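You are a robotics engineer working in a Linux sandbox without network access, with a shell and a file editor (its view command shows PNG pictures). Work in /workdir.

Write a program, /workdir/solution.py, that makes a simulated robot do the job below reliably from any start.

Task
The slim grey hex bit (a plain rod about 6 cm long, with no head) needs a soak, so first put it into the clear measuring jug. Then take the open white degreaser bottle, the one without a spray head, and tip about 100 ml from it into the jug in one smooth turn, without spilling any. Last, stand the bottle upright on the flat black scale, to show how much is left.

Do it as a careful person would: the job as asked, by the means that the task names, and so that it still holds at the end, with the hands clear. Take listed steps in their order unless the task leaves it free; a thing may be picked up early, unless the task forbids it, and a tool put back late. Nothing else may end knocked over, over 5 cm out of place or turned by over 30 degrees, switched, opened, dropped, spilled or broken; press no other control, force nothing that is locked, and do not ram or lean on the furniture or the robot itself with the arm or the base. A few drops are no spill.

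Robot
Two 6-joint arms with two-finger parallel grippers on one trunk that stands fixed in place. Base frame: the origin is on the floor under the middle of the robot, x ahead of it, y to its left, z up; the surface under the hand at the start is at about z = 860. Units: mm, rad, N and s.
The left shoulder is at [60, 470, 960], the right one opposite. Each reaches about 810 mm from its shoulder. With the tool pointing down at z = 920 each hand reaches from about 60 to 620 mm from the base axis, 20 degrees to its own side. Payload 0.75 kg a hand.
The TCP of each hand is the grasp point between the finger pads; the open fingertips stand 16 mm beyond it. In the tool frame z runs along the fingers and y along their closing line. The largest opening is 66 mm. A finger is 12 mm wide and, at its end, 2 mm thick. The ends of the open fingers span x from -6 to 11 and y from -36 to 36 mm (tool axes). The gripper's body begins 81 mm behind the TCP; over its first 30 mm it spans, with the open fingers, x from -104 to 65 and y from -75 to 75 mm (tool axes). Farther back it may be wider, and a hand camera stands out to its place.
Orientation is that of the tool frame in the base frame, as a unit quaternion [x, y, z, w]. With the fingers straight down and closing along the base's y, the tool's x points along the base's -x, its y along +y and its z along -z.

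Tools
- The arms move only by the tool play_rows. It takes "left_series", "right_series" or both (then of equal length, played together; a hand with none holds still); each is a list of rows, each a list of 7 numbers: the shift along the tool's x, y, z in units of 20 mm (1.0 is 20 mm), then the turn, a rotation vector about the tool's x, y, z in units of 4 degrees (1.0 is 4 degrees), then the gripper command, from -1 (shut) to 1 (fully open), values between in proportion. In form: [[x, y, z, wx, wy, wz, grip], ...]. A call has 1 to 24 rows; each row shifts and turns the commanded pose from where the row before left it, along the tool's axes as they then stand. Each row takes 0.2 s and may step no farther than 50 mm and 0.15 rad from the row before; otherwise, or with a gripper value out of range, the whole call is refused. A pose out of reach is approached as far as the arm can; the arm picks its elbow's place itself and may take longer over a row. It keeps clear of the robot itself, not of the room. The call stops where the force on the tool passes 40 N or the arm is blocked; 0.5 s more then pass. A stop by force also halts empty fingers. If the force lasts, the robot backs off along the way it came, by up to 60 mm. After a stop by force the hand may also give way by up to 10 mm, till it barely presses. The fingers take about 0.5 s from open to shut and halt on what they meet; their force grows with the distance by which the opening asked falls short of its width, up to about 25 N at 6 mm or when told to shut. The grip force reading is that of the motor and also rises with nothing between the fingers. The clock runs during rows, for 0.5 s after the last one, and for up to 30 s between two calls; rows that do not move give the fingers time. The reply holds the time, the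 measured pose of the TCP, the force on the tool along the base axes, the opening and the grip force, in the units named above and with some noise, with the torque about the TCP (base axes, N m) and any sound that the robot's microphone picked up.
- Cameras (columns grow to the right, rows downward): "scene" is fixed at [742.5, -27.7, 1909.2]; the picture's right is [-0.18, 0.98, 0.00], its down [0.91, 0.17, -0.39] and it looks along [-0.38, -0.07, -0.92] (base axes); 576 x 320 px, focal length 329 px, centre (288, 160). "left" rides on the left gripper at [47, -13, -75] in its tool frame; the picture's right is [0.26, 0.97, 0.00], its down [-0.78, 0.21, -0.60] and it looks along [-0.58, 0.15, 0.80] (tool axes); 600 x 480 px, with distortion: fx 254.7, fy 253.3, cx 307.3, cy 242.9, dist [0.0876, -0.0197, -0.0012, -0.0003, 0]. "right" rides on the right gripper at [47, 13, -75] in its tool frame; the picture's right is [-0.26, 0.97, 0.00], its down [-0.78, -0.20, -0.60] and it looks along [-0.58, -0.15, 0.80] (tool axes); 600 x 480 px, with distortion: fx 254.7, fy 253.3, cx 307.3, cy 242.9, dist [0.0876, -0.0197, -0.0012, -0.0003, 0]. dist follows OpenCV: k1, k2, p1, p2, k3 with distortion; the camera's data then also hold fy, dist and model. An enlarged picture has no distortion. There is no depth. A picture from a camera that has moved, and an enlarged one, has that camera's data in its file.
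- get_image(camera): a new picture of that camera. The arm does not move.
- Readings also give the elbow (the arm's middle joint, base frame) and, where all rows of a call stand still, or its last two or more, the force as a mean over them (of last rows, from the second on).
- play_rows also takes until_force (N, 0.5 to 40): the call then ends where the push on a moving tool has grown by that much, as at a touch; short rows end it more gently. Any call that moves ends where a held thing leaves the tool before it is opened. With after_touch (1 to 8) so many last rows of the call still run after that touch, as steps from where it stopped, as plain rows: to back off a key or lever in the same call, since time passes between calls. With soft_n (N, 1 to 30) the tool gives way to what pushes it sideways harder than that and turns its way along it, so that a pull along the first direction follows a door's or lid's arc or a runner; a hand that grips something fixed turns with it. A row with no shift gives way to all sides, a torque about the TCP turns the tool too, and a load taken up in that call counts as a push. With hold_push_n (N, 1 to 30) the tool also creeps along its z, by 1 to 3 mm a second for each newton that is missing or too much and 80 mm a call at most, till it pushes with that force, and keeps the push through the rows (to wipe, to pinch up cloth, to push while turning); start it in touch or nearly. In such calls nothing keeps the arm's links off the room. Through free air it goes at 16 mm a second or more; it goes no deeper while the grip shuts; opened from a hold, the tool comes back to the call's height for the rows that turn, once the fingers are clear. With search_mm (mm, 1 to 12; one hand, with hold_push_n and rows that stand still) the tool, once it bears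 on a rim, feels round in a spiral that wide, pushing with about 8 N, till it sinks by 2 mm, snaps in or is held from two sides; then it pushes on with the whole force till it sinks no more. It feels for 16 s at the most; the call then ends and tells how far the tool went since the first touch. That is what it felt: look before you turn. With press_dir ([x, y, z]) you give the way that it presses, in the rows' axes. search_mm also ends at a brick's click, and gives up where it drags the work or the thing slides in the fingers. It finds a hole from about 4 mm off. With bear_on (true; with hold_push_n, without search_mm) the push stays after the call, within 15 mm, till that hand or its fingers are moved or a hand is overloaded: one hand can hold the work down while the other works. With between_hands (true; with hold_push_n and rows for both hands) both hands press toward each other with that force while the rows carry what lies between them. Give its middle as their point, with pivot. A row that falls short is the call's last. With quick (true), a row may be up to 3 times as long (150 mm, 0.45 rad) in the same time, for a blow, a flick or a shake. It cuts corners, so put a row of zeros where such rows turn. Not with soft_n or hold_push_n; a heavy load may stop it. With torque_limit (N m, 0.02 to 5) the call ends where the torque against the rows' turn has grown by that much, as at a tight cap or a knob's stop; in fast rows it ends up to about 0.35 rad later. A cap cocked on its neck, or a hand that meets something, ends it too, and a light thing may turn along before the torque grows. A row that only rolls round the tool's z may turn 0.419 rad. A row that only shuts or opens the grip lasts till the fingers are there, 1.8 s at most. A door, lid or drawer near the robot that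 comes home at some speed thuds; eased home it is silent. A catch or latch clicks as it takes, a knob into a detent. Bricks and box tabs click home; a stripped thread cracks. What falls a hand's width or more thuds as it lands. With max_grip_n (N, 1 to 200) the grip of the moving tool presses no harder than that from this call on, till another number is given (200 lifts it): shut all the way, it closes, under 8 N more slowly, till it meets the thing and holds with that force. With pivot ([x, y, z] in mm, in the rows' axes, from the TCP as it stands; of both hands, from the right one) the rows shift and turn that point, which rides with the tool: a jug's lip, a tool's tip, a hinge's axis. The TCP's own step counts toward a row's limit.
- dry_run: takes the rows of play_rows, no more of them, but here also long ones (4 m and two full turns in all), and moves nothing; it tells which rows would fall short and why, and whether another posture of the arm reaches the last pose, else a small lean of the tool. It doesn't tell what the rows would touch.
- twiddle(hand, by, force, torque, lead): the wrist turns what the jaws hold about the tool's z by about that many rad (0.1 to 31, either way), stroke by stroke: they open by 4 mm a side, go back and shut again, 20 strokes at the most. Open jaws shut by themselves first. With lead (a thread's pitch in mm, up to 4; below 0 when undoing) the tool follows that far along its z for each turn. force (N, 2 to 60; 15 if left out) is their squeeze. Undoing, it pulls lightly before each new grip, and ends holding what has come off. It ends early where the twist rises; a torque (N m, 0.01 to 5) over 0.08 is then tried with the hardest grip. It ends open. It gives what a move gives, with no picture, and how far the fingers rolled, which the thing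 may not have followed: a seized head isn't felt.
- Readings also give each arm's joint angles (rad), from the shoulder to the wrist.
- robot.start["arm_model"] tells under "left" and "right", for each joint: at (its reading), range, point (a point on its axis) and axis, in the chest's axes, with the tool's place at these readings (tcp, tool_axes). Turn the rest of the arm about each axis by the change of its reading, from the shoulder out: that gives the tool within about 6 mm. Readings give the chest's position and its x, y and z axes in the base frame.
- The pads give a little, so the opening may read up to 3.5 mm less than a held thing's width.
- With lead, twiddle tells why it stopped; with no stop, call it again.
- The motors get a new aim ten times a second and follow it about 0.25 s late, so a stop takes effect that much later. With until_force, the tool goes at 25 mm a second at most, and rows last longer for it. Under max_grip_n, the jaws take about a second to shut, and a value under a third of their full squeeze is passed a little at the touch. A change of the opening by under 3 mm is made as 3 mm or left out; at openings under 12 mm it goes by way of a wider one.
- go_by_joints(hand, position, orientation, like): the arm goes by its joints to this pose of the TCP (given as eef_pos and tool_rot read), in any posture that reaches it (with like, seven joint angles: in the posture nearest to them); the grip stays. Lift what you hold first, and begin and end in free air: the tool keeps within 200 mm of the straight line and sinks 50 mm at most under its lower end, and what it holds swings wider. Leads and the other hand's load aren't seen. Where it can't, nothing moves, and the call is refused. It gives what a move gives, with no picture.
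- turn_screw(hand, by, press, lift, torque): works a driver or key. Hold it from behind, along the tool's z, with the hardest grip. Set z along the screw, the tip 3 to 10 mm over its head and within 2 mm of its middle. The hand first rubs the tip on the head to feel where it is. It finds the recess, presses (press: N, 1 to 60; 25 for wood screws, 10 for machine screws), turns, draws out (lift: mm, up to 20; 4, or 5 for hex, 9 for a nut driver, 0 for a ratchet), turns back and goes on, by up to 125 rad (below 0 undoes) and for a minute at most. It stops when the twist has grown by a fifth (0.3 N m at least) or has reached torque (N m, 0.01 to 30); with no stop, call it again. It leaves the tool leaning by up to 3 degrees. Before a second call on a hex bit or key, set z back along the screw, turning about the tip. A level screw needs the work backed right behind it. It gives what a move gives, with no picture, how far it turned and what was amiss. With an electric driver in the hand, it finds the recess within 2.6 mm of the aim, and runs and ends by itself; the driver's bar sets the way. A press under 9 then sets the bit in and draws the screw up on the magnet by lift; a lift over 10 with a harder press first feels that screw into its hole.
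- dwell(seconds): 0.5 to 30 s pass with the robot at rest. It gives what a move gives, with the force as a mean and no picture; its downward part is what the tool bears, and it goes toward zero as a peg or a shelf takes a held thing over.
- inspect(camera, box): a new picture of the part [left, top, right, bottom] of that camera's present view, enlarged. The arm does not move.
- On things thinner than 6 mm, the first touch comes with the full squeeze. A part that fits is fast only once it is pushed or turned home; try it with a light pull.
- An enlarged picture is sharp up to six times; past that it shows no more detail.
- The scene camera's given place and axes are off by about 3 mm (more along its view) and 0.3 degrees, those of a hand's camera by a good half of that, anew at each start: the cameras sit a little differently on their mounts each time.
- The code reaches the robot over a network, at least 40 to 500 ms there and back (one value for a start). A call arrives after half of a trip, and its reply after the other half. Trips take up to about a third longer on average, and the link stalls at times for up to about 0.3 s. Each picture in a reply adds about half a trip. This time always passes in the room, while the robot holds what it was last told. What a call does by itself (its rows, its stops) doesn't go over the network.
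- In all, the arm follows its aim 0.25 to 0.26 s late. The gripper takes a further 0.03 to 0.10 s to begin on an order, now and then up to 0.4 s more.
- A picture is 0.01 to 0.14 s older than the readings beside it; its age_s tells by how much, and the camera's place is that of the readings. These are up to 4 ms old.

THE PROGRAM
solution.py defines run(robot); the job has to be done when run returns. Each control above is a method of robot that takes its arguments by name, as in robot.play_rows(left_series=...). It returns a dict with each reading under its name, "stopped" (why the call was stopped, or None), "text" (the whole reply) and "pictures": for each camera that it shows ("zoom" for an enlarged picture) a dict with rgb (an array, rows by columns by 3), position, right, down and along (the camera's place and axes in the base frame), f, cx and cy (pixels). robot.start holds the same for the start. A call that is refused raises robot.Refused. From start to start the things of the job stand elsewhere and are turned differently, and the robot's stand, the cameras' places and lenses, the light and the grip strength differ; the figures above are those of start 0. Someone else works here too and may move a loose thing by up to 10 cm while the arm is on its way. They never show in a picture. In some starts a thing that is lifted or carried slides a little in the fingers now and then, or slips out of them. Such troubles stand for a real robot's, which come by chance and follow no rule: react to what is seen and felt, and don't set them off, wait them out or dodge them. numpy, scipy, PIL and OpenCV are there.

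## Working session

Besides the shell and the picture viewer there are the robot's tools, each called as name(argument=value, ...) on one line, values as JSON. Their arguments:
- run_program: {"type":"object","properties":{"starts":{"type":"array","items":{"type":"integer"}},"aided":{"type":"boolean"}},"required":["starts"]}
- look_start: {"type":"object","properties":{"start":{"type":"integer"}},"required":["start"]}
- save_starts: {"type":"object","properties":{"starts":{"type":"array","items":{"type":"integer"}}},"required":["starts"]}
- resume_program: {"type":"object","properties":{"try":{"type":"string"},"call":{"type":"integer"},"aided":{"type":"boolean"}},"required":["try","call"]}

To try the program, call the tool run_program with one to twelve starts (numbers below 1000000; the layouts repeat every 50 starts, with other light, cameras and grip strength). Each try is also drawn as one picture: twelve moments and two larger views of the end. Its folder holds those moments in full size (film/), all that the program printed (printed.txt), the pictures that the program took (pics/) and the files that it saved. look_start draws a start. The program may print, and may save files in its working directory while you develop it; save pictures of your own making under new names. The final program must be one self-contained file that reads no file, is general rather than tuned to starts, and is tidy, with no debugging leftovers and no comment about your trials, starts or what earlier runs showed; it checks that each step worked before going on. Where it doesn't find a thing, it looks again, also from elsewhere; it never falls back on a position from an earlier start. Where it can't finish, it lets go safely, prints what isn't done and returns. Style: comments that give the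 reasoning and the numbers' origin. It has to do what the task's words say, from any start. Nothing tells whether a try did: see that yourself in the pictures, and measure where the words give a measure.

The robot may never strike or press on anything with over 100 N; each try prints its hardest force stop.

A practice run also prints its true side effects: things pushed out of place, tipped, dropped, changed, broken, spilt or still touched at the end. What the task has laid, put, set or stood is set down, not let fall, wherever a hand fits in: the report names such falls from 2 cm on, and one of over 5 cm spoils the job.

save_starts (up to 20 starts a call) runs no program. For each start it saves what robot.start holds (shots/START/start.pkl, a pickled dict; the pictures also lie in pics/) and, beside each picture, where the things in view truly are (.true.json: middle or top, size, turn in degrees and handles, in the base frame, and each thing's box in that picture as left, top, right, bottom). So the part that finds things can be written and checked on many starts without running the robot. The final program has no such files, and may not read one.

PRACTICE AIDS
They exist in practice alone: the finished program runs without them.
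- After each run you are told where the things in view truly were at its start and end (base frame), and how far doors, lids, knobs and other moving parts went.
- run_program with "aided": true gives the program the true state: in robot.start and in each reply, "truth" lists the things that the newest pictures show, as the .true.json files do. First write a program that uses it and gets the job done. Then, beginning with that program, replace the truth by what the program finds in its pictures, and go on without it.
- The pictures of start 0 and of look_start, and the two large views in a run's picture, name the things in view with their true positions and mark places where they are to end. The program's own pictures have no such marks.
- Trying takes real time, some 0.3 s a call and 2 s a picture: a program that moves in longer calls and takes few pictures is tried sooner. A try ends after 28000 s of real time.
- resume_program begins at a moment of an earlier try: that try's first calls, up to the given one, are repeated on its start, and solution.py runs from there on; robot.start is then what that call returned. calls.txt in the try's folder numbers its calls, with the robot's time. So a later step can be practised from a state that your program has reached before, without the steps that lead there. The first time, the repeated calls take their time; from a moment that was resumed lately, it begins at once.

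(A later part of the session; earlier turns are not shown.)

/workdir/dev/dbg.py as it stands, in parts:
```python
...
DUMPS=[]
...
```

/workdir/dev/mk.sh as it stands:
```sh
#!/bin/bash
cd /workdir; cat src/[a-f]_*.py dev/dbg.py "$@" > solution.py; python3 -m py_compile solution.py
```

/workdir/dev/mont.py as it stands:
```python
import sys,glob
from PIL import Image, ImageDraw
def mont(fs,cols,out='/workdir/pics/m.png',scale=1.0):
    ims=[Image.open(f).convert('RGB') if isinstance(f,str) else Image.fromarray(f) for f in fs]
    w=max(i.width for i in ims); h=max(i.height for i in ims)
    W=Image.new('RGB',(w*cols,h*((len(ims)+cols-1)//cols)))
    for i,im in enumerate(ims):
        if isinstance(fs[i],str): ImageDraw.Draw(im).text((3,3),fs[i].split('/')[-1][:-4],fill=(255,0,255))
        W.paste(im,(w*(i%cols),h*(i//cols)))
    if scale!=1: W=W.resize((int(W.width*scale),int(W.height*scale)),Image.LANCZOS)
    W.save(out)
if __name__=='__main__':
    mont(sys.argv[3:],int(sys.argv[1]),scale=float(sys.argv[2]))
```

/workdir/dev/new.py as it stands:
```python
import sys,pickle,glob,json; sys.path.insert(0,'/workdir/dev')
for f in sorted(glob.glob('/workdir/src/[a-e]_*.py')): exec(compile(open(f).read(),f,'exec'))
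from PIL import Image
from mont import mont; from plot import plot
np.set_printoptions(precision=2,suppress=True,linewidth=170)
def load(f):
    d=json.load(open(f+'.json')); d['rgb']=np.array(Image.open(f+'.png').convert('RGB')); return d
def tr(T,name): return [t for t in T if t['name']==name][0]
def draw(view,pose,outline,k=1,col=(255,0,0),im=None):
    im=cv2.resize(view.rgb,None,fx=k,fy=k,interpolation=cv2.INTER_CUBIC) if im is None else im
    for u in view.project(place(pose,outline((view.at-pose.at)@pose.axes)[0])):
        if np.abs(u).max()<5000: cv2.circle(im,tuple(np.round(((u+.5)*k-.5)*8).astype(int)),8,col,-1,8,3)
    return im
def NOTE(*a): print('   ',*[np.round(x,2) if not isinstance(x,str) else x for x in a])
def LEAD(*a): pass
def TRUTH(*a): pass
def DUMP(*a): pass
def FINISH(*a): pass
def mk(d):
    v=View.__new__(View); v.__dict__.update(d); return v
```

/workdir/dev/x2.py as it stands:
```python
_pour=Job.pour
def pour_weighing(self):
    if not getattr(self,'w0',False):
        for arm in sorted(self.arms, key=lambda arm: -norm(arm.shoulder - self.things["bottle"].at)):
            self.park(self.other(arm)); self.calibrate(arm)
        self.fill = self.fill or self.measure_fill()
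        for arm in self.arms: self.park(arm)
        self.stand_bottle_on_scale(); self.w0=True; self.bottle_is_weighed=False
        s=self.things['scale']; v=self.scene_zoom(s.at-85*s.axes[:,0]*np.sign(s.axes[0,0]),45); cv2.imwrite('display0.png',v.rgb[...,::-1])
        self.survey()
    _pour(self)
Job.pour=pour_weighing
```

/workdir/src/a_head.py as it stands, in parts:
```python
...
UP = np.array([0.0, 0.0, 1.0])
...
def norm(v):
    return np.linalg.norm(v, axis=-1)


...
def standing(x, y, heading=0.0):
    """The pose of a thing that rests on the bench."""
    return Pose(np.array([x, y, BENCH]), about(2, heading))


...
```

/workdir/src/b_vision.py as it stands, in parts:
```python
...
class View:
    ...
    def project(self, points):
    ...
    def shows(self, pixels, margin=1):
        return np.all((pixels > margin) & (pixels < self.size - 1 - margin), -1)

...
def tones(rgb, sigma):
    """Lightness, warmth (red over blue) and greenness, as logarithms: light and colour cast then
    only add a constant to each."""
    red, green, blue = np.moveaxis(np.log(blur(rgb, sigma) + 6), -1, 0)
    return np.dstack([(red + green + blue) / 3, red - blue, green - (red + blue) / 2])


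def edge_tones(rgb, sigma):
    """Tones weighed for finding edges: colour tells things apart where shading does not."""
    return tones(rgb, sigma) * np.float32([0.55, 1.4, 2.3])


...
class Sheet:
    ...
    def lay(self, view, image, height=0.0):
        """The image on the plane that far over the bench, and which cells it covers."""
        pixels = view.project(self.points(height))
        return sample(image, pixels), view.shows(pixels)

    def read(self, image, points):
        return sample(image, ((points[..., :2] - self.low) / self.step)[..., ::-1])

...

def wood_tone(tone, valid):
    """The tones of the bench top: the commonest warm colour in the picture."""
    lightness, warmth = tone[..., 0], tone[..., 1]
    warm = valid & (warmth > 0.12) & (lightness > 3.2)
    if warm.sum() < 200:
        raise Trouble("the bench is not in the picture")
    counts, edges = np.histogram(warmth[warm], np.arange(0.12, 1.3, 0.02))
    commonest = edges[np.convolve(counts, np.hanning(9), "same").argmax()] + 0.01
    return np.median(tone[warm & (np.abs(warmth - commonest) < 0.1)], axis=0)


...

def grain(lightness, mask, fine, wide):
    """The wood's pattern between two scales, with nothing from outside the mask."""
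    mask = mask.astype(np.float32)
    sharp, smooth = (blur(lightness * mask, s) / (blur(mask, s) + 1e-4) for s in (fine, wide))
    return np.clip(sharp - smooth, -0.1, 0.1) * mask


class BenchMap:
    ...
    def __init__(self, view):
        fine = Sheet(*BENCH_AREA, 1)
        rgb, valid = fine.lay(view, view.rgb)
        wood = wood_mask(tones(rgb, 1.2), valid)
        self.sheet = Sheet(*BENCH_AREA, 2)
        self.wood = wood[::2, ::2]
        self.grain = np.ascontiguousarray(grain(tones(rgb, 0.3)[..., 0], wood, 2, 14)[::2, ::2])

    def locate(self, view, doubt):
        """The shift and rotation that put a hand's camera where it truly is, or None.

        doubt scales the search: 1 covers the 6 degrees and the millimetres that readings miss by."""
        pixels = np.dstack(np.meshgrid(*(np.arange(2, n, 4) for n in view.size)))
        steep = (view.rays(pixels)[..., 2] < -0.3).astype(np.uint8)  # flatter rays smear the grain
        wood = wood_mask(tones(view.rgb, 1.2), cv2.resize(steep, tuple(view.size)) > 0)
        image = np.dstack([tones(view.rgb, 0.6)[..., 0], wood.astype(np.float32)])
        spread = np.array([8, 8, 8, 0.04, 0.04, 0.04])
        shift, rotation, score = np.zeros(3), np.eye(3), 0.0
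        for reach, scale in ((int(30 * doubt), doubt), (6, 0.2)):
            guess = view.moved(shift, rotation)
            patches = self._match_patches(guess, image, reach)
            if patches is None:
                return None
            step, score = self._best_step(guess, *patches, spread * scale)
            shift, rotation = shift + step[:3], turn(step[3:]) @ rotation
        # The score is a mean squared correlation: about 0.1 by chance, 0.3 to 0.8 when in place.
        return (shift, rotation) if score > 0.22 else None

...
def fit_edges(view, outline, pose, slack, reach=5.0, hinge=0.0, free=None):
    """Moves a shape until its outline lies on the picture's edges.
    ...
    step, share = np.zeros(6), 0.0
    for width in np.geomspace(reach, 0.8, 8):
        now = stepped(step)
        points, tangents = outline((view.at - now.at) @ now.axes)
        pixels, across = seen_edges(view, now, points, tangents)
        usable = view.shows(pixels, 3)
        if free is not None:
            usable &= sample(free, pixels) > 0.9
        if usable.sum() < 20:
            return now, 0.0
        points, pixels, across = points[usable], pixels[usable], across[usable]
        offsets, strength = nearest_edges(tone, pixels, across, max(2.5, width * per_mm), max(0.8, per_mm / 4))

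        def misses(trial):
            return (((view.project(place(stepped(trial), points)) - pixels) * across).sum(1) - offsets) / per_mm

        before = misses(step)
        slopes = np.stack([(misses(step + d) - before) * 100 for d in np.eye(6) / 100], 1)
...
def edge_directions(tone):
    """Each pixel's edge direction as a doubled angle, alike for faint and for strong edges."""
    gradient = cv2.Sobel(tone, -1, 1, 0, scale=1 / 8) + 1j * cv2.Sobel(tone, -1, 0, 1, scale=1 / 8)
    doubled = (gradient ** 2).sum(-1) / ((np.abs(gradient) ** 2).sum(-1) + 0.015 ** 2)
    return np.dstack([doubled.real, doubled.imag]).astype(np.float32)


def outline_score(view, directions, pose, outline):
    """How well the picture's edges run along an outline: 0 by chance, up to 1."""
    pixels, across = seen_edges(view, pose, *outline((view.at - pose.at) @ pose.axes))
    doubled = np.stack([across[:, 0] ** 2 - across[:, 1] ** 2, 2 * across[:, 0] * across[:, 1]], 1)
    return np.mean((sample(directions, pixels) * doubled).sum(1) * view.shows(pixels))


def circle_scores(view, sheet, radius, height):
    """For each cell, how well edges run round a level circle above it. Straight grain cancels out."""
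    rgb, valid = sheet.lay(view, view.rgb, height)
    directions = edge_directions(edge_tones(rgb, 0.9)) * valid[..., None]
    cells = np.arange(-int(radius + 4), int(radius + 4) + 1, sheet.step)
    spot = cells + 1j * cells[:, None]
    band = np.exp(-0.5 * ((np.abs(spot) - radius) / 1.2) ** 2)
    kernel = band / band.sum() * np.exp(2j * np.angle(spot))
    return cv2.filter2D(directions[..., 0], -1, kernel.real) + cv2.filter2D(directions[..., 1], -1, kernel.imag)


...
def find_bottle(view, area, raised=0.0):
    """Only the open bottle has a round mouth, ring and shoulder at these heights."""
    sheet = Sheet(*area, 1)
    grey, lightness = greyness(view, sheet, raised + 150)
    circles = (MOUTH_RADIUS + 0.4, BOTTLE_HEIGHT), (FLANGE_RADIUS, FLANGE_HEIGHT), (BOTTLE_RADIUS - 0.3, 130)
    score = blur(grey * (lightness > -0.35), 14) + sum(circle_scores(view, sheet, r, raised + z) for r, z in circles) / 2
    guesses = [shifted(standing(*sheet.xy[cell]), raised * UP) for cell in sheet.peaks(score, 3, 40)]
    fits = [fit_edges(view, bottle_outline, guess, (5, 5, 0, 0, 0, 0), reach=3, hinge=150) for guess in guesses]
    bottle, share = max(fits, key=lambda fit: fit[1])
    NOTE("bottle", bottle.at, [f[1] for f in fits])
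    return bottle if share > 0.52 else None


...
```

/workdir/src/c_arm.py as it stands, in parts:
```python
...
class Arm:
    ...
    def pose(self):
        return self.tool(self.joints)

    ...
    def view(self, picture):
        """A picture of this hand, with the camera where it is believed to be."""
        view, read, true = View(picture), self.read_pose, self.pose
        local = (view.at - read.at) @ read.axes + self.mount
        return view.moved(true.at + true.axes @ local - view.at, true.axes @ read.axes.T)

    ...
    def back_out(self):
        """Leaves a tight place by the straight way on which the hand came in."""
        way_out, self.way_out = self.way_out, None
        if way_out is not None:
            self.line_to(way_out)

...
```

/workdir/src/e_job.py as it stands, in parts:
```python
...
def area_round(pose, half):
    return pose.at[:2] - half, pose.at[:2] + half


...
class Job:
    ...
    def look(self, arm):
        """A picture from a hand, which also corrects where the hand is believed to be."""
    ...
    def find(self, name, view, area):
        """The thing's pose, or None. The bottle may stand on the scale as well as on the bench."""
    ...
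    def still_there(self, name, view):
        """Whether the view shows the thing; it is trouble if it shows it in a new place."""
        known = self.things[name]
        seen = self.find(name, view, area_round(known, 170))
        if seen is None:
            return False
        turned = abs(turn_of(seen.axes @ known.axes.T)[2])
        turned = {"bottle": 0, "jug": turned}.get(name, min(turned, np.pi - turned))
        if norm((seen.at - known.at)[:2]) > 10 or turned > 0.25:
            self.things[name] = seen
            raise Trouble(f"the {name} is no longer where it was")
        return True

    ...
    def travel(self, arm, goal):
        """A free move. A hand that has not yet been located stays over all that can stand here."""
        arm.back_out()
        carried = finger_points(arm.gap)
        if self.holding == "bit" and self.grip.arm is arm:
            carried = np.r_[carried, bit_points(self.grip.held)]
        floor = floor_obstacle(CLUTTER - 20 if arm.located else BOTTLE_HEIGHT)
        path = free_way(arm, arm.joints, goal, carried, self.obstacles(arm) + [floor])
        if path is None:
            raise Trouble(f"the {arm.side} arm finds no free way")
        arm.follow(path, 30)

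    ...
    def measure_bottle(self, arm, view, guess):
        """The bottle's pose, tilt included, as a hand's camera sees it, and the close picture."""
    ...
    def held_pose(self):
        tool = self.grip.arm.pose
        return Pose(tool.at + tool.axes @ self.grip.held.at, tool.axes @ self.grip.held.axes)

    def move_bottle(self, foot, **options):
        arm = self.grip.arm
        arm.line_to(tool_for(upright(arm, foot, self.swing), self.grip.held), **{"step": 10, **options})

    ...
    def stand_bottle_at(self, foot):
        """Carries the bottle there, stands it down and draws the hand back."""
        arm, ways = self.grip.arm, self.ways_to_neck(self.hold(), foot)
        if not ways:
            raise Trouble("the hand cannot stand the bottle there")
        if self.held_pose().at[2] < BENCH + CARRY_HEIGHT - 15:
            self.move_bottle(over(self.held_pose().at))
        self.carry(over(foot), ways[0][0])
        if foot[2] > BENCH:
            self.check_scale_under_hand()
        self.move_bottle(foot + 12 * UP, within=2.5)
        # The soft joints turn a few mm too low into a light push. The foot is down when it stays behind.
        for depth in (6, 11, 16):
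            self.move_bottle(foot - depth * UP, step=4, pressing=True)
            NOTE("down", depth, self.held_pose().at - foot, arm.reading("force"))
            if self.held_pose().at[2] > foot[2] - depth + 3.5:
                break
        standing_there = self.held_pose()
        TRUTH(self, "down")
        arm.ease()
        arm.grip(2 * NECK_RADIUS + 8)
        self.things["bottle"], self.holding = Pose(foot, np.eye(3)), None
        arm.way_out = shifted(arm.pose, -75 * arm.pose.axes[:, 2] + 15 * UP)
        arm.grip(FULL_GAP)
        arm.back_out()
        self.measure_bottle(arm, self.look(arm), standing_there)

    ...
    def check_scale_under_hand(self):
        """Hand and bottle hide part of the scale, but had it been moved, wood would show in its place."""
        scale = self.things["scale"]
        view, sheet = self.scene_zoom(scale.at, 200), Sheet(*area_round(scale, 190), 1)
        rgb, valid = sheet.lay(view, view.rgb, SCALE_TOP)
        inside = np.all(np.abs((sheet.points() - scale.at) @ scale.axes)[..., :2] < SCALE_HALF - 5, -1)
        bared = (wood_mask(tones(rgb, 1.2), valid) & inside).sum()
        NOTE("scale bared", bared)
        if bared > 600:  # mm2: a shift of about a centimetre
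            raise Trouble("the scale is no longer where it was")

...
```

run_program(starts=[1,2,3,7], aided=true)

```text
start 1: the program ran to its end; ended at 245 s after 155 calls; force stops 0; side effects: none; picture: runs/016_start1/film.png
truly, at the start (base frame, mm): long hex bit middle [356.0, -50.0, 865.0], turned -90.0 degrees; jug top [352.0, 129.0, 864.0], turned -35.0 degrees; degreaser bottle middle [384.0, -130.0, 954.0], turned 57.0 degrees; measuring jug middle [364.0, 121.0, 932.0], turned -35.0 degrees; kitchen scale pan top [638.0, 50.0, 878.0], turned -90.0 degrees; stem bolt middle [599.0, 433.0, 905.0], turned to 0.0 degrees (shut -720.0, open 760.0); paint brush middle [555.0, -560.0, 868.0], turned -86.0 degrees; handlebar stem middle [586.0, 494.0, 880.0], turned -78.0 degrees; brake lever middle [538.0, 323.0, 868.0], turned -165.0 degrees; grease tin middle [585.0, -360.0, 871.0], turned -90.0 degrees; brake lever arm middle [524.0, 257.0, 867.0], turned to -0.0 degrees (shut 0.0, open 32.0); sponge middle [350.0, 800.0, 876.0]; rag drawer middle [441.0, -510.0, 734.0], slid to 0.0 (shut 0.0, open 340.0)
truly, at the end (base frame, mm): long hex bit middle [358.0, 120.0, 869.0], turned 39.0 degrees; jug top [352.0, 129.0, 864.0], turned -35.0 degrees; degreaser bottle middle [384.0, -130.0, 954.0], turned 57.0 degrees; measuring jug middle [364.0, 121.0, 932.0], turned -35.0 degrees; kitchen scale pan top [638.0, 50.0, 878.0], turned -90.0 degrees; paint brush middle [555.0, -560.0, 868.0], turned -86.0 degrees; brake lever screw middle [523.0, 319.0, 881.0], turned to 0.0 degrees (shut -720.0, open 760.0); brake lever middle [538.0, 323.0, 868.0], turned -165.0 degrees; handlebar stem middle [586.0, 494.0, 880.0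], turned -78.0 degrees; grease tin middle [585.0, -360.0, 871.0], turned -90.0 degrees; brake lever arm middle [524.0, 257.0, 867.0], turned to -0.0 degrees (shut 0.0, open 32.0)
truly, parts that move: stem bolt turns from -720 (shut) to 760 (open) degrees: 0 at the start, 0 to 0 on the way, 0 at the end; brake lever arm turns from 0 (shut) to 32 (open) degrees: -0 at the start, -0 to -0 on the way, -0 at the end; rag drawer slides from 0 (shut) to 340 (open) mm: 0 at the start, 0 to 0 on the way, 0 at the end; brake lever screw turns from -720 (shut) to 760 (open) degrees: 0 at the start, 0 to 0 on the way, 0 at the end; kitchen scale tare button slides from 0 (shut) to 2 (open) mm: -0 at the start, -0 to -0 on the way, -0 at the end; tube drawer slides from 0 (shut) to 340 (open) mm: 0 at the start, 0 to 0 on the way, 0 at the end; rack clamp bolt turns from -720 (shut) to 760 (open) degrees: 0 at the start, 0 to 0 on the way, 0 at the end; rear lamp button slides from 0 (shut) to 2 (open) mm: -0 at the start, -0 to -0 on the way, -0 at the end
Attempt 1: the bench is not in the picture
Attempt 2: the bench is not in the picture
Attempt 3: the bench is not in the picture
Attempt 4: the bench is not in the picture
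Attempt 5: the bench is not in the picture
Attempt 6: the bench is not in the picture
Attempt 7: the bench is not in the picture
Not done: the degreaser is not poured; the bottle is not on the scale

start 2: the program ran to its end; ended at 235 s after 176 calls; force stops 0; side effects: none; picture: runs/016_start2/film.png
truly, at the start (base frame, mm): long hex bit middle [306.0, -50.0, 865.0], turned -90.0 degrees; jug top [362.0, 194.0, 864.0], turned -74.0 degrees; degreaser bottle middle [303.0, -129.0, 954.0], turned -87.0 degrees; measuring jug middle [366.0, 180.0, 932.0], turned -74.0 degrees; kitchen scale pan top [588.0, 50.0, 878.0], turned -90.0 degrees; paint brush middle [505.0, -560.0, 868.0], turned -86.0 degrees; grease tin middle [535.0, -360.0, 871.0], turned -90.0 degrees; brake lever arm middle [474.0, 257.0, 867.0], turned to -0.0 degrees (shut 0.0, open 32.0); brake lever screw middle [473.0, 319.0, 881.0], turned to 0.0 degrees (shut -720.0, open 760.0); brake lever middle [488.0, 323.0, 868.0], turned -165.0 degrees; spare seat post middle [588.0, -654.0, 874.0], turned -90.0 degrees; sanding block middle [550.0, -240.0, 875.0], turned 0.0 degrees; bike bottle cap middle [700.0, -650.0, 1065.0], turned -82.0 degrees
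truly, at the end (base frame, mm): degreaser bottle middle [586.0, 50.0, 972.0], turned -30.0 degrees; measuring jug middle [366.0, 180.0, 932.0], turned -74.0 degrees; paint brush middle [505.0, -560.0, 868.0], turned -86.0 degrees; handlebar stem middle [536.0, 494.0, 880.0], turned -78.0 degrees; brake lever middle [488.0, 323.0, 868.0], turned -165.0 degrees; grease tin middle [535.0, -360.0, 871.0], turned -90.0 degrees; brake lever arm middle [474.0, 257.0, 867.0], turned to -0.0 degrees (shut 0.0, open 32.0); spare crank arm middle [621.0, 464.0, 870.0], turned -96.0 degrees; sponge middle [300.0, 800.0, 876.0]; spare seat post middle [588.0, -654.0, 874.0], turned -90.0 degrees; sanding block middle [550.0, -240.0, 875.0], turned 0.0 degrees
truly, parts that move: brake lever arm turns from 0 (shut) to 32 (open) degrees: -0 at the start, -0 to -0 on the way, -0 at the end; brake lever screw turns from -720 (shut) to 760 (open) degrees: 0 at the start, 0 to 0 on the way, 0 at the end; stem bolt turns from -720 (shut) to 760 (open) degrees: 0 at the start, 0 to 0 on the way, 0 at the end; rack clamp bolt turns from -720 (shut) to 760 (open) degrees: 0 at the start, 0 to 0 on the way, 0 at the end; kitchen scale tare button slides from 0 (shut) to 2 (open) mm: -0 at the start, -0 to -0 on the way, -0 at the end; rear lamp button slides from 0 (shut) to 2 (open) mm: -0 at the start, -0 to -0 on the way, -0 at the end; rag drawer slides from 0 (shut) to 340 (open) mm: 0 at the start, 0 to 0 on the way, 0 at the end; spray bottle trigger turns from 0 (shut) to 20 (open) degrees: -0 at the start, -0 to -0 on the way, -0 at the end
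Attempt 1: the bottle is not where the left hand expects it
Done, with 101 ml in the jug.

start 3: the program ran to its end; ended at 230 s after 116 calls; force stops 0; side effects: none; picture: runs/016_start3/film.png
truly, at the start (base frame, mm): long hex bit middle [306.0, 50.0, 865.0], turned -90.0 degrees; jug top [297.0, 216.0, 864.0], turned -147.0 degrees; degreaser bottle middle [313.0, -65.0, 954.0], turned -136.0 degrees; measuring jug middle [285.0, 208.0, 932.0], turned -147.0 degrees; kitchen scale pan top [588.0, 150.0, 878.0], turned -90.0 degrees; paint brush middle [505.0, -460.0, 868.0], turned -86.0 degrees; spare seat post middle [588.0, -554.0, 874.0], turned -90.0 degrees; bike bottle cap middle [700.0, -550.0, 1065.0], turned -82.0 degrees; brake lever arm middle [474.0, 357.0, 867.0], turned to -0.0 degrees (shut 0.0, open 32.0); grease tin middle [535.0, -260.0, 871.0], turned -90.0 degrees; brake lever screw middle [473.0, 419.0, 881.0], turned to 0.0 degrees (shut -720.0, open 760.0); brake lever middle [488.0, 423.0, 868.0], turned -165.0 degrees
truly, at the end (base frame, mm): long hex bit middle [306.0, 50.0, 865.0], turned -90.0 degrees; jug top [297.0, 216.0, 864.0], turned -147.0 degrees; degreaser bottle middle [313.0, -65.0, 954.0], turned -136.0 degrees; measuring jug middle [285.0, 208.0, 932.0], turned -147.0 degrees; kitchen scale pan top [588.0, 150.0, 878.0], turned -90.0 degrees; brake lever middle [488.0, 423.0, 868.0], turned -165.0 degrees; paint brush middle [505.0, -460.0, 868.0], turned -86.0 degrees; brake lever arm middle [474.0, 357.0, 867.0], turned to -0.0 degrees (shut 0.0, open 32.0); handlebar stem middle [536.0, 594.0, 880.0], turned -78.0 degrees; spare seat post middle [588.0, -554.0, 874.0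], turned -90.0 degrees; bike bottle cap middle [700.0, -550.0, 1065.0], turned -82.0 degrees; grease tin middle [535.0, -260.0, 871.0], turned -90.0 degrees; rack clamp middle [599.0, 383.0, 867.0], turned -60.0 degrees; spare crank arm middle [621.0, 564.0, 870.0], turned -96.0 degrees
truly, parts that move: brake lever arm turns from 0 (shut) to 32 (open) degrees: -0 at the start, -0 to -0 on the way, -0 at the end; brake lever screw turns from -720 (shut) to 760 (open) degrees: 0 at the start, 0 to 0 on the way, 0 at the end; rack clamp bolt turns from -720 (shut) to 760 (open) degrees: 0 at the start, 0 to 0 on the way, 0 at the end; stem bolt turns from -720 (shut) to 760 (open) degrees: 0 at the start, 0 to 0 on the way, 0 at the end; kitchen scale tare button slides from 0 (shut) to 2 (open) mm: -0 at the start, -0 to -0 on the way, -0 at the end
Attempt 1: the bottle is no longer where it was
Attempt 2: the bottle is no longer where it was
Attempt 3: the bottle is no longer where it was
Attempt 4: the bottle is no longer where it was
Attempt 5: the bottle is no longer where it was
Attempt 6: the bottle is no longer where it was
Attempt 7: the bottle is no longer where it was
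Not done: the bit is not in the jug; the degreaser is not poured; the bottle is not on the scale

start 7: the program ran to its end; ended at 207 s after 126 calls; force stops 0; side effects: none; picture: runs/016_start7/film.png
truly, at the start (base frame, mm): long hex bit middle [306.0, -150.0, 865.0], turned -90.0 degrees; jug top [341.0, -9.0, 864.0], turned 77.0 degrees; degreaser bottle middle [439.0, -327.0, 954.0], turned -102.0 degrees; measuring jug middle [344.0, 5.0, 932.0], turned 77.0 degrees; kitchen scale pan top [588.0, -50.0, 878.0], turned -90.0 degrees; sponge middle [300.0, 700.0, 876.0]; handlebar stem middle [536.0, 394.0, 880.0], turned -78.0 degrees; greasy sprocket middle [540.0, 600.0, 863.0], turned -90.0 degrees; cleaning brush middle [545.0, -240.0, 877.0], turned -5.0 degrees; brake lever screw middle [473.0, 219.0, 881.0], turned to 0.0 degrees (shut -720.0, open 760.0); sanding block middle [550.0, -340.0, 875.0], turned 0.0 degrees; brake lever middle [488.0, 223.0, 868.0], turned -165.0 degrees; crank bolt middle [629.0, 444.0, 880.0], turned to 0.0 degrees (shut -720.0, open 760.0); spare crank arm middle [621.0, 363.0, 870.0], turned -96.0 degrees; grease tin middle [535.0, -460.0, 871.0], turned -90.0 degrees
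truly, at the end (base frame, mm): long hex bit middle [296.0, -160.0, 865.0], turned -85.0 degrees; jug top [341.0, -9.0, 864.0], turned 77.0 degrees; degreaser bottle middle [439.0, -327.0, 954.0], turned -102.0 degrees; measuring jug middle [344.0, 5.0, 932.0], turned 77.0 degrees; kitchen scale pan top [588.0, -50.0, 878.0], turned -90.0 degrees; sponge middle [300.0, 700.0, 876.0]; grease tin middle [535.0, -460.0, 871.0], turned -90.0 degrees; handlebar stem middle [536.0, 394.0, 880.0], turned -78.0 degrees; sanding block middle [550.0, -340.0, 875.0], turned 0.0 degrees; paint brush middle [505.0, -660.0, 868.0], turned -86.0 degrees; greasy sprocket middle [540.0, 600.0, 863.0], turned -90.0 degrees; brake lever screw middle [473.0, 219.0, 881.0], turned to 0.0 degrees (shut -720.0, open 760.0); brake lever middle [488.0, 223.0, 868.0], turned -165.0 degrees; crank bolt middle [629.0, 444.0, 880.0], turned to 0.0 degrees (shut -720.0, open 760.0); cleaning brush middle [545.0, -240.0, 877.0], turned -5.0 degrees; spare crank arm middle [621.0, 363.0, 870.0], turned -96.0 degrees
truly, parts that move: brake lever screw turns from -720 (shut) to 760 (open) degrees: 0 at the start, 0 to 0 on the way, 0 at the end; crank bolt turns from -720 (shut) to 760 (open) degrees: 0 at the start, 0 to 0 on the way, 0 at the end; stem bolt turns from -720 (shut) to 760 (open) degrees: 0 at the start, 0 to 0 on the way, 0 at the end; kitchen scale tare button slides from 0 (shut) to 2 (open) mm: -0 at the start, -0 to -0 on the way, -0 at the end; brake lever arm turns from 0 (shut) to 32 (open) degrees: -0 at the start, -0 to -0 on the way, -0 at the end; rack clamp bolt turns from -720 (shut) to 760 (open) degrees: 0 at the start, 0 to 0 on the way, 0 at the end
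Attempt 1: the jug is not to be seen
Attempt 2: the jug is not to be seen
Attempt 3: the jug is no longer where it was
Attempt 4: the jug is no longer where it was
Attempt 5: the jug is no longer where it was
Attempt 6: the jug is not to be seen
Attempt 7: the jug is no longer where it was
Not done: the bit is not in the jug; the degreaser is not poured; the bottle is not on the scale
```

```bash
cd /workdir && cat > dev/lg.sh <<'E'
#!/bin/bash
# lg.sh run [before] : log round the troubles
grep -v "lead\|^line" /workdir/runs/$1/log.txt | grep -B${2:-6} -m${3:-2} TROUBLE | cut -c1-170
E
chmod +x dev/lg.sh; for s in 1 2 3 7; do echo == $s; dev/lg.sh 016_start$s 7 $([ $s = 7 ] && echo 3 || echo 1); done; for s in 1 3 7; do ls runs/016_start$s/pics/*.png | sed -n 9,24p | xargs -n1 basename | tr '\n' ' '; echo; done
```

```text
== 1
jug [349.43 126.25 860.  ] 0.64 0.5
look left [ 0.   -0.06  0.02] [-0.  0.  0.]
bit [356.21 115.48] [0.74 0.23 0.06]
look right [-8.78  3.44  0.49] [-0.28 -2.18 -0.32]
mount [-1.55 -2.    0.05] 0.98
look right [-0.86 -4.92 -1.99] [ 0.54 -1.01 -0.54]
jug [347.02 128.34 860.  ] 1.01 0.7
TROUBLE the bench is not in the picture
== 2
held [ -8.62   1.02 178.55] [594.36  46.7  926.45] 27.2
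   truth held {'centre': [584.0, 48.0, 1011.0], 'yaw': -28.0, 'tilt': 2, 'foot_top_z': [916.0, 1107.0]} [ 594.1    48.23 1020.44]
scale bared 29
down 6 [4.66 1.93 9.23] [-1.6  1.4  5.5]
   truth down {'centre': [584.0, 48.0, 1012.0], 'yaw': -28.0, 'tilt': 2, 'foot_top_z': [916.0, 1107.0]} [596.58  52.98 981.2 ]
look left [-0.78  2.94 -7.88] [ 0.34  0.95 -0.18]
bottle fit [ 2.26 -2.12  2.07] [-0.17 -2.45] 0.38
TROUBLE the bottle is not where the left hand expects it
== 3
bottle [313.44 -68.08 860.  ] [0.84 0.24 0.3 ]
bit grip left 35.4 [ 0.47  0.   -0.88] [-0.88 -0.   -0.47]
look left [ 1.43 -1.76 -0.34] [ 0.6   0.03 -1.7 ]
mount [-0.18 -0.29 -0.65] 1.0
look left [ 2.06 -0.14 -0.18] [ 0.04 -0.03  0.03]
jug [299.74 212.44 860.  ] 0.99 0.65
bottle [515.1  103.04 878.  ] [0.34 0.64 0.33]
TROUBLE the bottle is no longer where it was
== 7
bit [ 307. -145.] [0.84 0.09 0.08]
bit gap 9.8 [0.62 0.89 1.21] [-1.6 -0.7 10.1]
look right [-2.18  5.09  1.6 ] [-0.44  0.43 -0.36]
bottle [ 624.14 -127.56  878.  ] [0.18 0.12 0.24]
bottle [ 436.72 -320.57  860.  ] [0.72 0.35 0.23]
jug [339.74  -2.39 860.  ] 0.49 0.42
jug [508.47 -81.2  860.  ] 0.48 0.38
TROUBLE the jug is not to be seen
--
bottle [466.57 -97.17 878.  ] [0.27 0.36 0.27]
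bottle [ 437.76 -322.2   860.  ] [0.83 0.39 0.15]
look right [ 0.94 -0.12  0.01] [-0.14  0.17  0.04]
bottle [ 623.9  -128.34  878.  ] [0.17 0.14 0.23]
bottle [ 436.73 -320.57  860.  ] [0.72 0.37 0.25]
jug [433.01 -32.28 860.  ] 0.47 0.26
jug [508.49 -81.12 860.  ] 0.46 0.37
TROUBLE the jug is not to be seen
--
scale [568.56 -45.44 860.  ] 0.93 0.5
bottle [467.25 -60.14 878.  ] [0.28 0.27 0.23]
bottle [ 437.76 -322.21  860.  ] [0.8  0.39 0.16]
look right [-0.06 -0.01 -0.08] [-0.   -0.01  0.  ]
bottle [ 624.07 -127.66  878.  ] [0.18 0.15 0.22]
bottle [ 436.75 -320.58  860.  ] [0.72 0.36 0.25]
jug [340.73  -1.57 860.  ] 0.5 0.38
TROUBLE the jug is no longer where it was
006_zoom.png 007_zoom.png 008_zoom.png 009_zoom.png 010_zoom.png 013_left.png 017_left.png 018_zoom.png 019_zoom.png 033_left.png 034_zoom.png 042_left.png 044_zoom.png 048_right.png 051_right.png 052_zoom.png 
007_zoom.png 008_zoom.png 011_left.png 014_left.png 015_zoom.png 016_zoom.png 024_scene.png 025_zoom.png 026_zoom.png 027_zoom.png 028_zoom.png 029_zoom.png 030_zoom.png 033_left.png 034_zoom.png 035_zoom.png 
007_zoom.png 008_zoom.png 011_right.png 014_right.png 015_zoom.png 016_zoom.png 032_right.png 033_zoom.png 034_zoom.png 041_scene.png 042_zoom.png 043_zoom.png 044_zoom.png 045_zoom.png 046_zoom.png 047_zoom.png 
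```

```bash
cd /workdir && grep -v "lead\|^line" runs/016_start2/log.txt | grep -B14 -m1 TROUBLE | cut -c1-170;  grep -A12 -m1 "^held \[ -8.62" runs/016_start2/log.txt | cut -c1-200; ls runs/016_start2/pics/*.png | xargs -n1 basename | tr '\n' ' ' | cut -c400-900; python3 dev/mont.py 3 0.8 runs/016_start1/pics/05{1_right,2_zoom}.png  runs/016_start3/pics/016_zoom.png runs/016_start7/pics/03{2_right,4_zoom}.png runs/016_start1/pics/053_zoom.png
```

```text
look left [ 1.22 -2.16  2.6 ] [0.09 0.26 0.01]
bottle fit [-0.49 -2.33 -1.32] [1.25 0.49] 0.97
held [ -8.49   1.86 178.35] [ 303.41 -134.28  876.65] 27.2
   truth held {'centre': [300.0, -132.0, 970.0], 'yaw': -88.0, 'tilt': 1, 'foot_top_z': [875.0, 1064.0]} [ 305.46 -133.47  970.63]
jug [365.2  196.07 860.  ] 0.89 0.66
look left NOT LOCATED
bottle fit [-0.01  0.85 -0.23] [-0.16  0.93] 0.96
held [ -8.62   1.02 178.55] [594.36  46.7  926.45] 27.2
   truth held {'centre': [584.0, 48.0, 1011.0], 'yaw': -28.0, 'tilt': 2, 'foot_top_z': [916.0, 1107.0]} [ 594.1    48.23 1020.44]
scale bared 29
down 6 [4.66 1.93 9.23] [-1.6  1.4  5.5]
   truth down {'centre': [584.0, 48.0, 1012.0], 'yaw': -28.0, 'tilt': 2, 'foot_top_z': [916.0, 1107.0]} [596.58  52.98 981.2 ]
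look left [-0.78  2.94 -7.88] [ 0.34  0.95 -0.18]
bottle fit [ 2.26 -2.12  2.07] [-0.17 -2.45] 0.38
TROUBLE the bottle is not where the left hand expects it
held [ -8.62   1.02 178.55] [594.36  46.7  926.45] 27.2
   truth held {'centre': [584.0, 48.0, 1011.0], 'yaw': -28.0, 'tilt': 2, 'foot_top_z': [916.0, 1107.0]} [ 594.1    48.23 1020.44]
scale bared 29
   lead left t 111.6 [ 0  1  1  1  1 -1] [-2.  7. -9.  9. -0.  9.] [ -5. -44.   3.  14.   3.   2.   1.  -2.   4.  12.   8.  -3.]
line left [-0.08  2.26 -0.54] [-0.73  0.39  0.21] 0
   lead left t 113.6 [ 0  1  1  1  0 -1] [ -2.  12.  13. -14.  -5. -13.] [ -5. -44.   3.  14.   3.   2.   1.  -2.   4.  12.   8.  -3.]
line left [ 0.36  1.68 14.97] [ 0.06 -1.38  0.23] 0
down 6 [4.66 1.93 9.23] [-1.6  1.4  5.5]
   truth down {'centre': [584.0, 48.0, 1012.0], 'yaw': -28.0, 'tilt': 2, 'foot_top_z': [916.0, 1107.0]} [596.58  52.98 981.2 ]
   lead left t 119.8 [-1 -1  1 -1  1 -1] [  1.   6.   4. -12.  -3. -10.] [ -4. -38.   5.   2.   2.  -8.   1.   1.   8.  12.   6.  -8.]
line left [-0.67 -0.03  7.45] [ 0.41 -0.81 -0.05] 0
look left [-0.78  2.94 -7.88] [ 0.34  0.95 -0.18]
bottle fit [ 2.26 -2.12  2.07] [-0.17 -2.45] 0.38
zoom.png 085_left.png 086_zoom.png 088_zoom.png 092_left.png 093_zoom.png 094_zoom.png 102_left.png 103_zoom.png 112_scene.png 113_zoom.png 114_zoom.png 115_zoom.png 116_zoom.png 117_zoom.png 118_zoom.png 119_zoom.png 120_zoom.png 121_scene.png 122_zoom.png 123_zoom.png 124_zoom.png 125_zoom.png 126_zoom.png 127_zoom.png 131_left.png 132_zoom.png 136_left.png 137_zoom.png 142_left.png 143_zoom.png 147_left.png 148_zoom.png 155_left.png 156_zoom.png 158_zoom.png 162_left.png 163_zoom.png 167_rightTraceback (most recent call last):
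  File "/workdir/dev/mont.py", line 13, in <module>
    mont(sys.argv[3:],int(sys.argv[1]),scale=float(sys.argv[2]))
    ~~~~^^^^^^^^^^^^^^^^^^^^^^^^^^^^^^^^^^^^^^^^^^^^^^^^^^^^^^^^
  File "/workdir/dev/mont.py", line 4, in mont
    ims=[Image.open(f).convert('RGB') if isinstance(f,str) else Image.fromarray(f) for f in fs]
         ~~~~~~~~~~^^^
    fp = builtins.open(filename, "rb")
FileNotFoundError: [Errno 2] No such file or directory: 'runs/016_start1/pics/053_zoom.png'
```

View /workdir/pics/m.png

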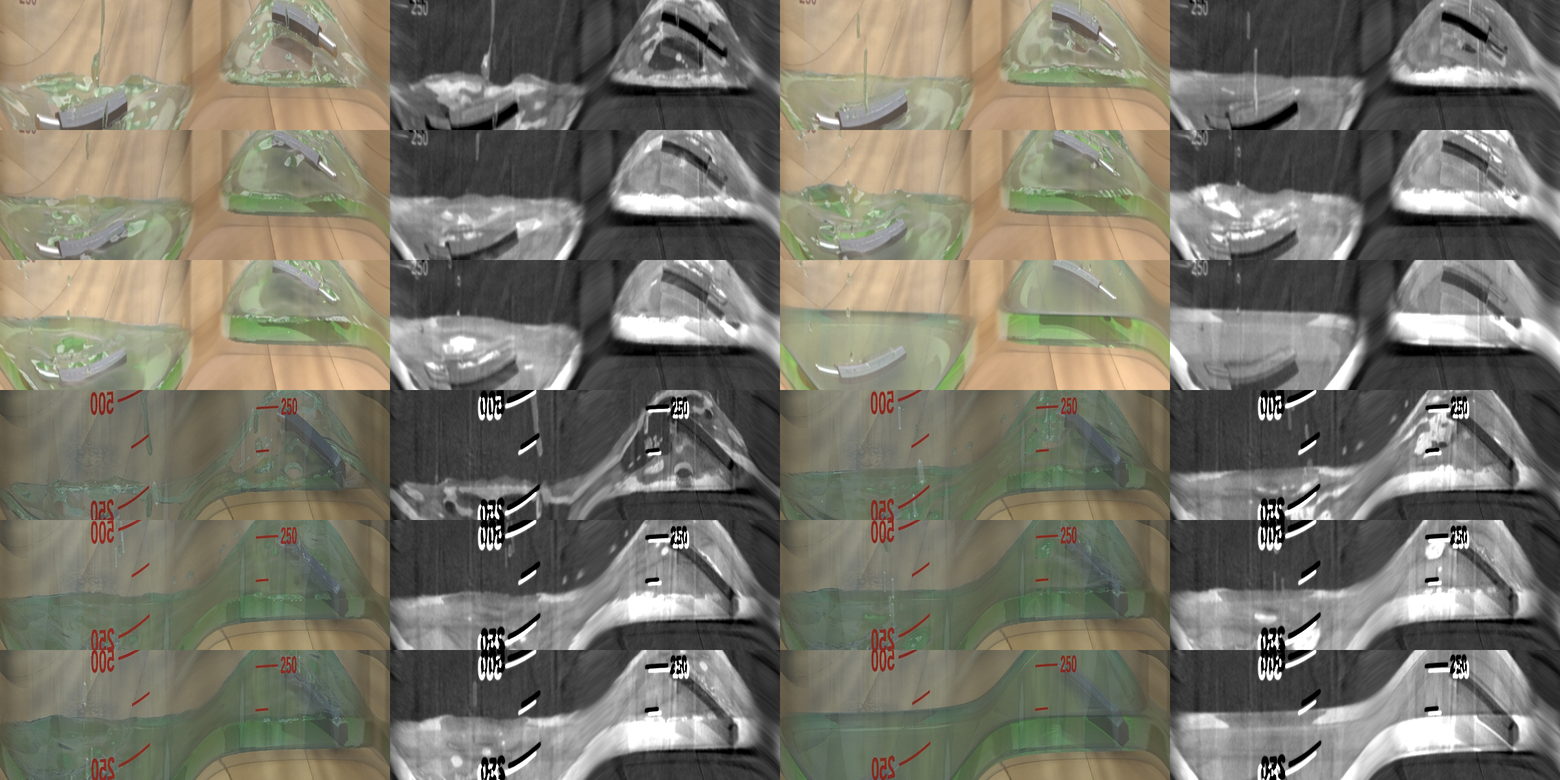

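```bash
cd /workdir && python3 dev/mont.py 3 0.7 runs/016_start1/pics/051_right.png  runs/016_start3/pics/016_zoom.png runs/016_start7/pics/03{2_right,4_zoom}.png runs/016_start2/pics/10{2_left,3_zoom}.png
```

```text
(no output)
```

View /workdir/pics/m.png

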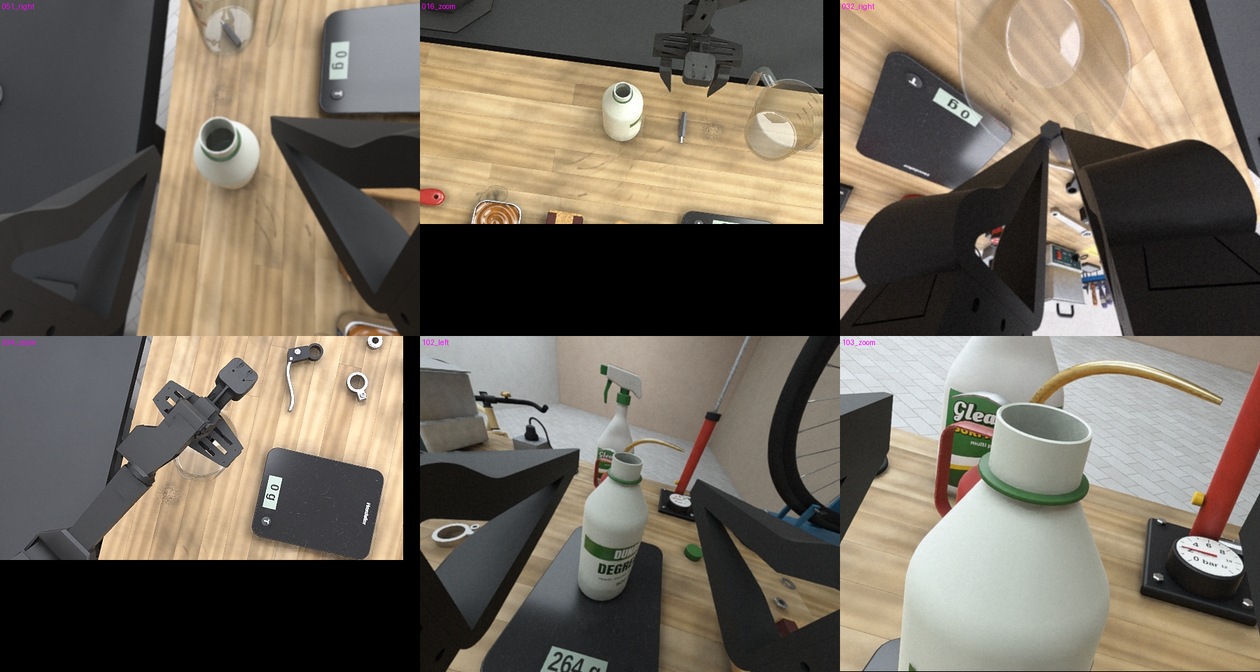

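```bash
cd /workdir && python3 - <<'E'
s=open('src/b_vision.py').read()
s=s.replace('''    rgb, valid = sheet.lay(view, view.rgb, height)
    tone = tones(rgb, 0.7)
    wood = wood_tone(tone, valid)
''','''    rgb, valid = sheet.lay(view, view.rgb, height)
    tone, wood = tones(rgb, 0.7), wood_tone(view)
''')
old=s[s.index("def wood_tone("):s.index("def grain(")]
new='''def wood_tone(view):
    """The tones of the bench top: the commonest warm colour where the picture looks down on it."""
    rays = view.rays(np.dstack(np.meshgrid(*(np.arange(0, n, 6) for n in view.size))))
    tone = tones(view.rgb[::6, ::6], 0.5)[rays[..., 2] < -0.3]
    warm = tone[(tone[:, 1] > 0.12) & (tone[:, 0] > 3.2)]
    if len(warm) < 20:
        return np.full(3, 9.0)  # like nothing in any picture
    counts, edges = np.histogram(warm[:, 1], np.arange(0.12, 1.3, 0.02))
    commonest = edges[np.convolve(counts, np.hanning(9), "same").argmax()] + 0.01
    return np.median(warm[np.abs(warm[:, 1] - commonest) < 0.1], axis=0)


def wood_mask(rgb, valid, wood):
    """Where bare bench shows; the limits span its planks, stains and soft shadows."""
    mask = valid & np.all(np.abs(tones(rgb, 1.2) - wood) < [0.6, 0.16, 0.06], -1)
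    mask = cv2.morphologyEx(mask.astype(np.uint8), cv2.MORPH_CLOSE, np.ones((3, 3), np.uint8))
    return cv2.erode(mask, np.ones((7, 7), np.uint8)) > 0


'''
s=s.replace(old,new)
s=s.replace("wood = wood_mask(tones(rgb, 1.2), valid)","wood = wood_mask(rgb, valid, wood_tone(view))")
s=s.replace("wood = wood_mask(tones(view.rgb, 1.2), cv2.resize(steep, tuple(view.size)) > 0)","wood = wood_mask(view.rgb, cv2.resize(steep, tuple(view.size)) > 0, wood_tone(view))")
s=s.replace("        if usable.sum() < 20:\n","        if usable.mean() < 0.3:\n")
s=s.replace('''    fits = [fit_edges(view, bottle_outline, guess, (5, 5, 0, 0, 0, 0), reach=3, hinge=150) for guess in guesses]
    bottle, share = max(fits, key=lambda fit: fit[1])
''','''    fits = [fit_edges(view, bottle_outline, guess, (5, 5, 0, 0, 0, 0), reach=3, hinge=150) for guess in guesses
            if view.shows(view.project(guess.at + 150 * UP), 20)]
    bottle, share = max(fits, key=lambda fit: fit[1], default=(standing(0, 0), 0))
''')
open('src/b_vision.py','w').write(s)
s=open('src/e_job.py').read()
s=s.replace("(wood_mask(tones(rgb, 1.2), valid) & inside)","(wood_mask(rgb, valid, wood_tone(view)) & inside)")
s=s.replace('''        standing_there = self.held_pose()
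''','')
s=s.replace('''        arm.back_out()
        self.measure_bottle(arm, self.look(arm), standing_there)
''','''        arm.back_out()
''')
s=s.replace("self.move_bottle(foot + 12 * UP, within=2.5)","self.move_bottle(foot + 16 * UP, within=2.5)")
s=s.replace('''        known = self.things[name]
        seen = self.find(name, view, area_round(known, 170))
''','''        known = self.things[name]
        CHECK(name, view, known)
        if name != "bit" and shows_in_place(view, known, {"jug": jug_outline, "bottle": bottle_outline}[name]):
            return True
        seen = self.find(name, view, area_round(known, 170))
''')
open('src/e_job.py','w').write(s)
s=open('src/b_vision.py').read()
s=s.replace('''def circle_scores(''','''def shows_in_place(view, pose, outline):
    """Whether enough of a thing's outline shows within a few mm of where it should be."""
    fitted, share = fit_edges(view, outline, pose, (3, 3, 1, 0, 0, 0.03), reach=4)
    score = outline_score(view, edge_directions(edge_tones(view.rgb, 1.0)), fitted, outline)
    NOTE("in place", fitted.at - pose.at, share, score)
    return score > 0.33 and norm(fitted.at - pose.at) < 8


def circle_scores(''')
open('src/b_vision.py','w').write(s)
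E
cat >> dev/dbg.py <<'E'
def CHECK(name,view,known): DUMPS.append(('check '+name,dict(view.__dict__),[tuple(known)]))
E
echo "def CHECK(*a): pass" >> dev/new.py; dev/mk.sh dev/x2.py
```

```text
(no output)
```

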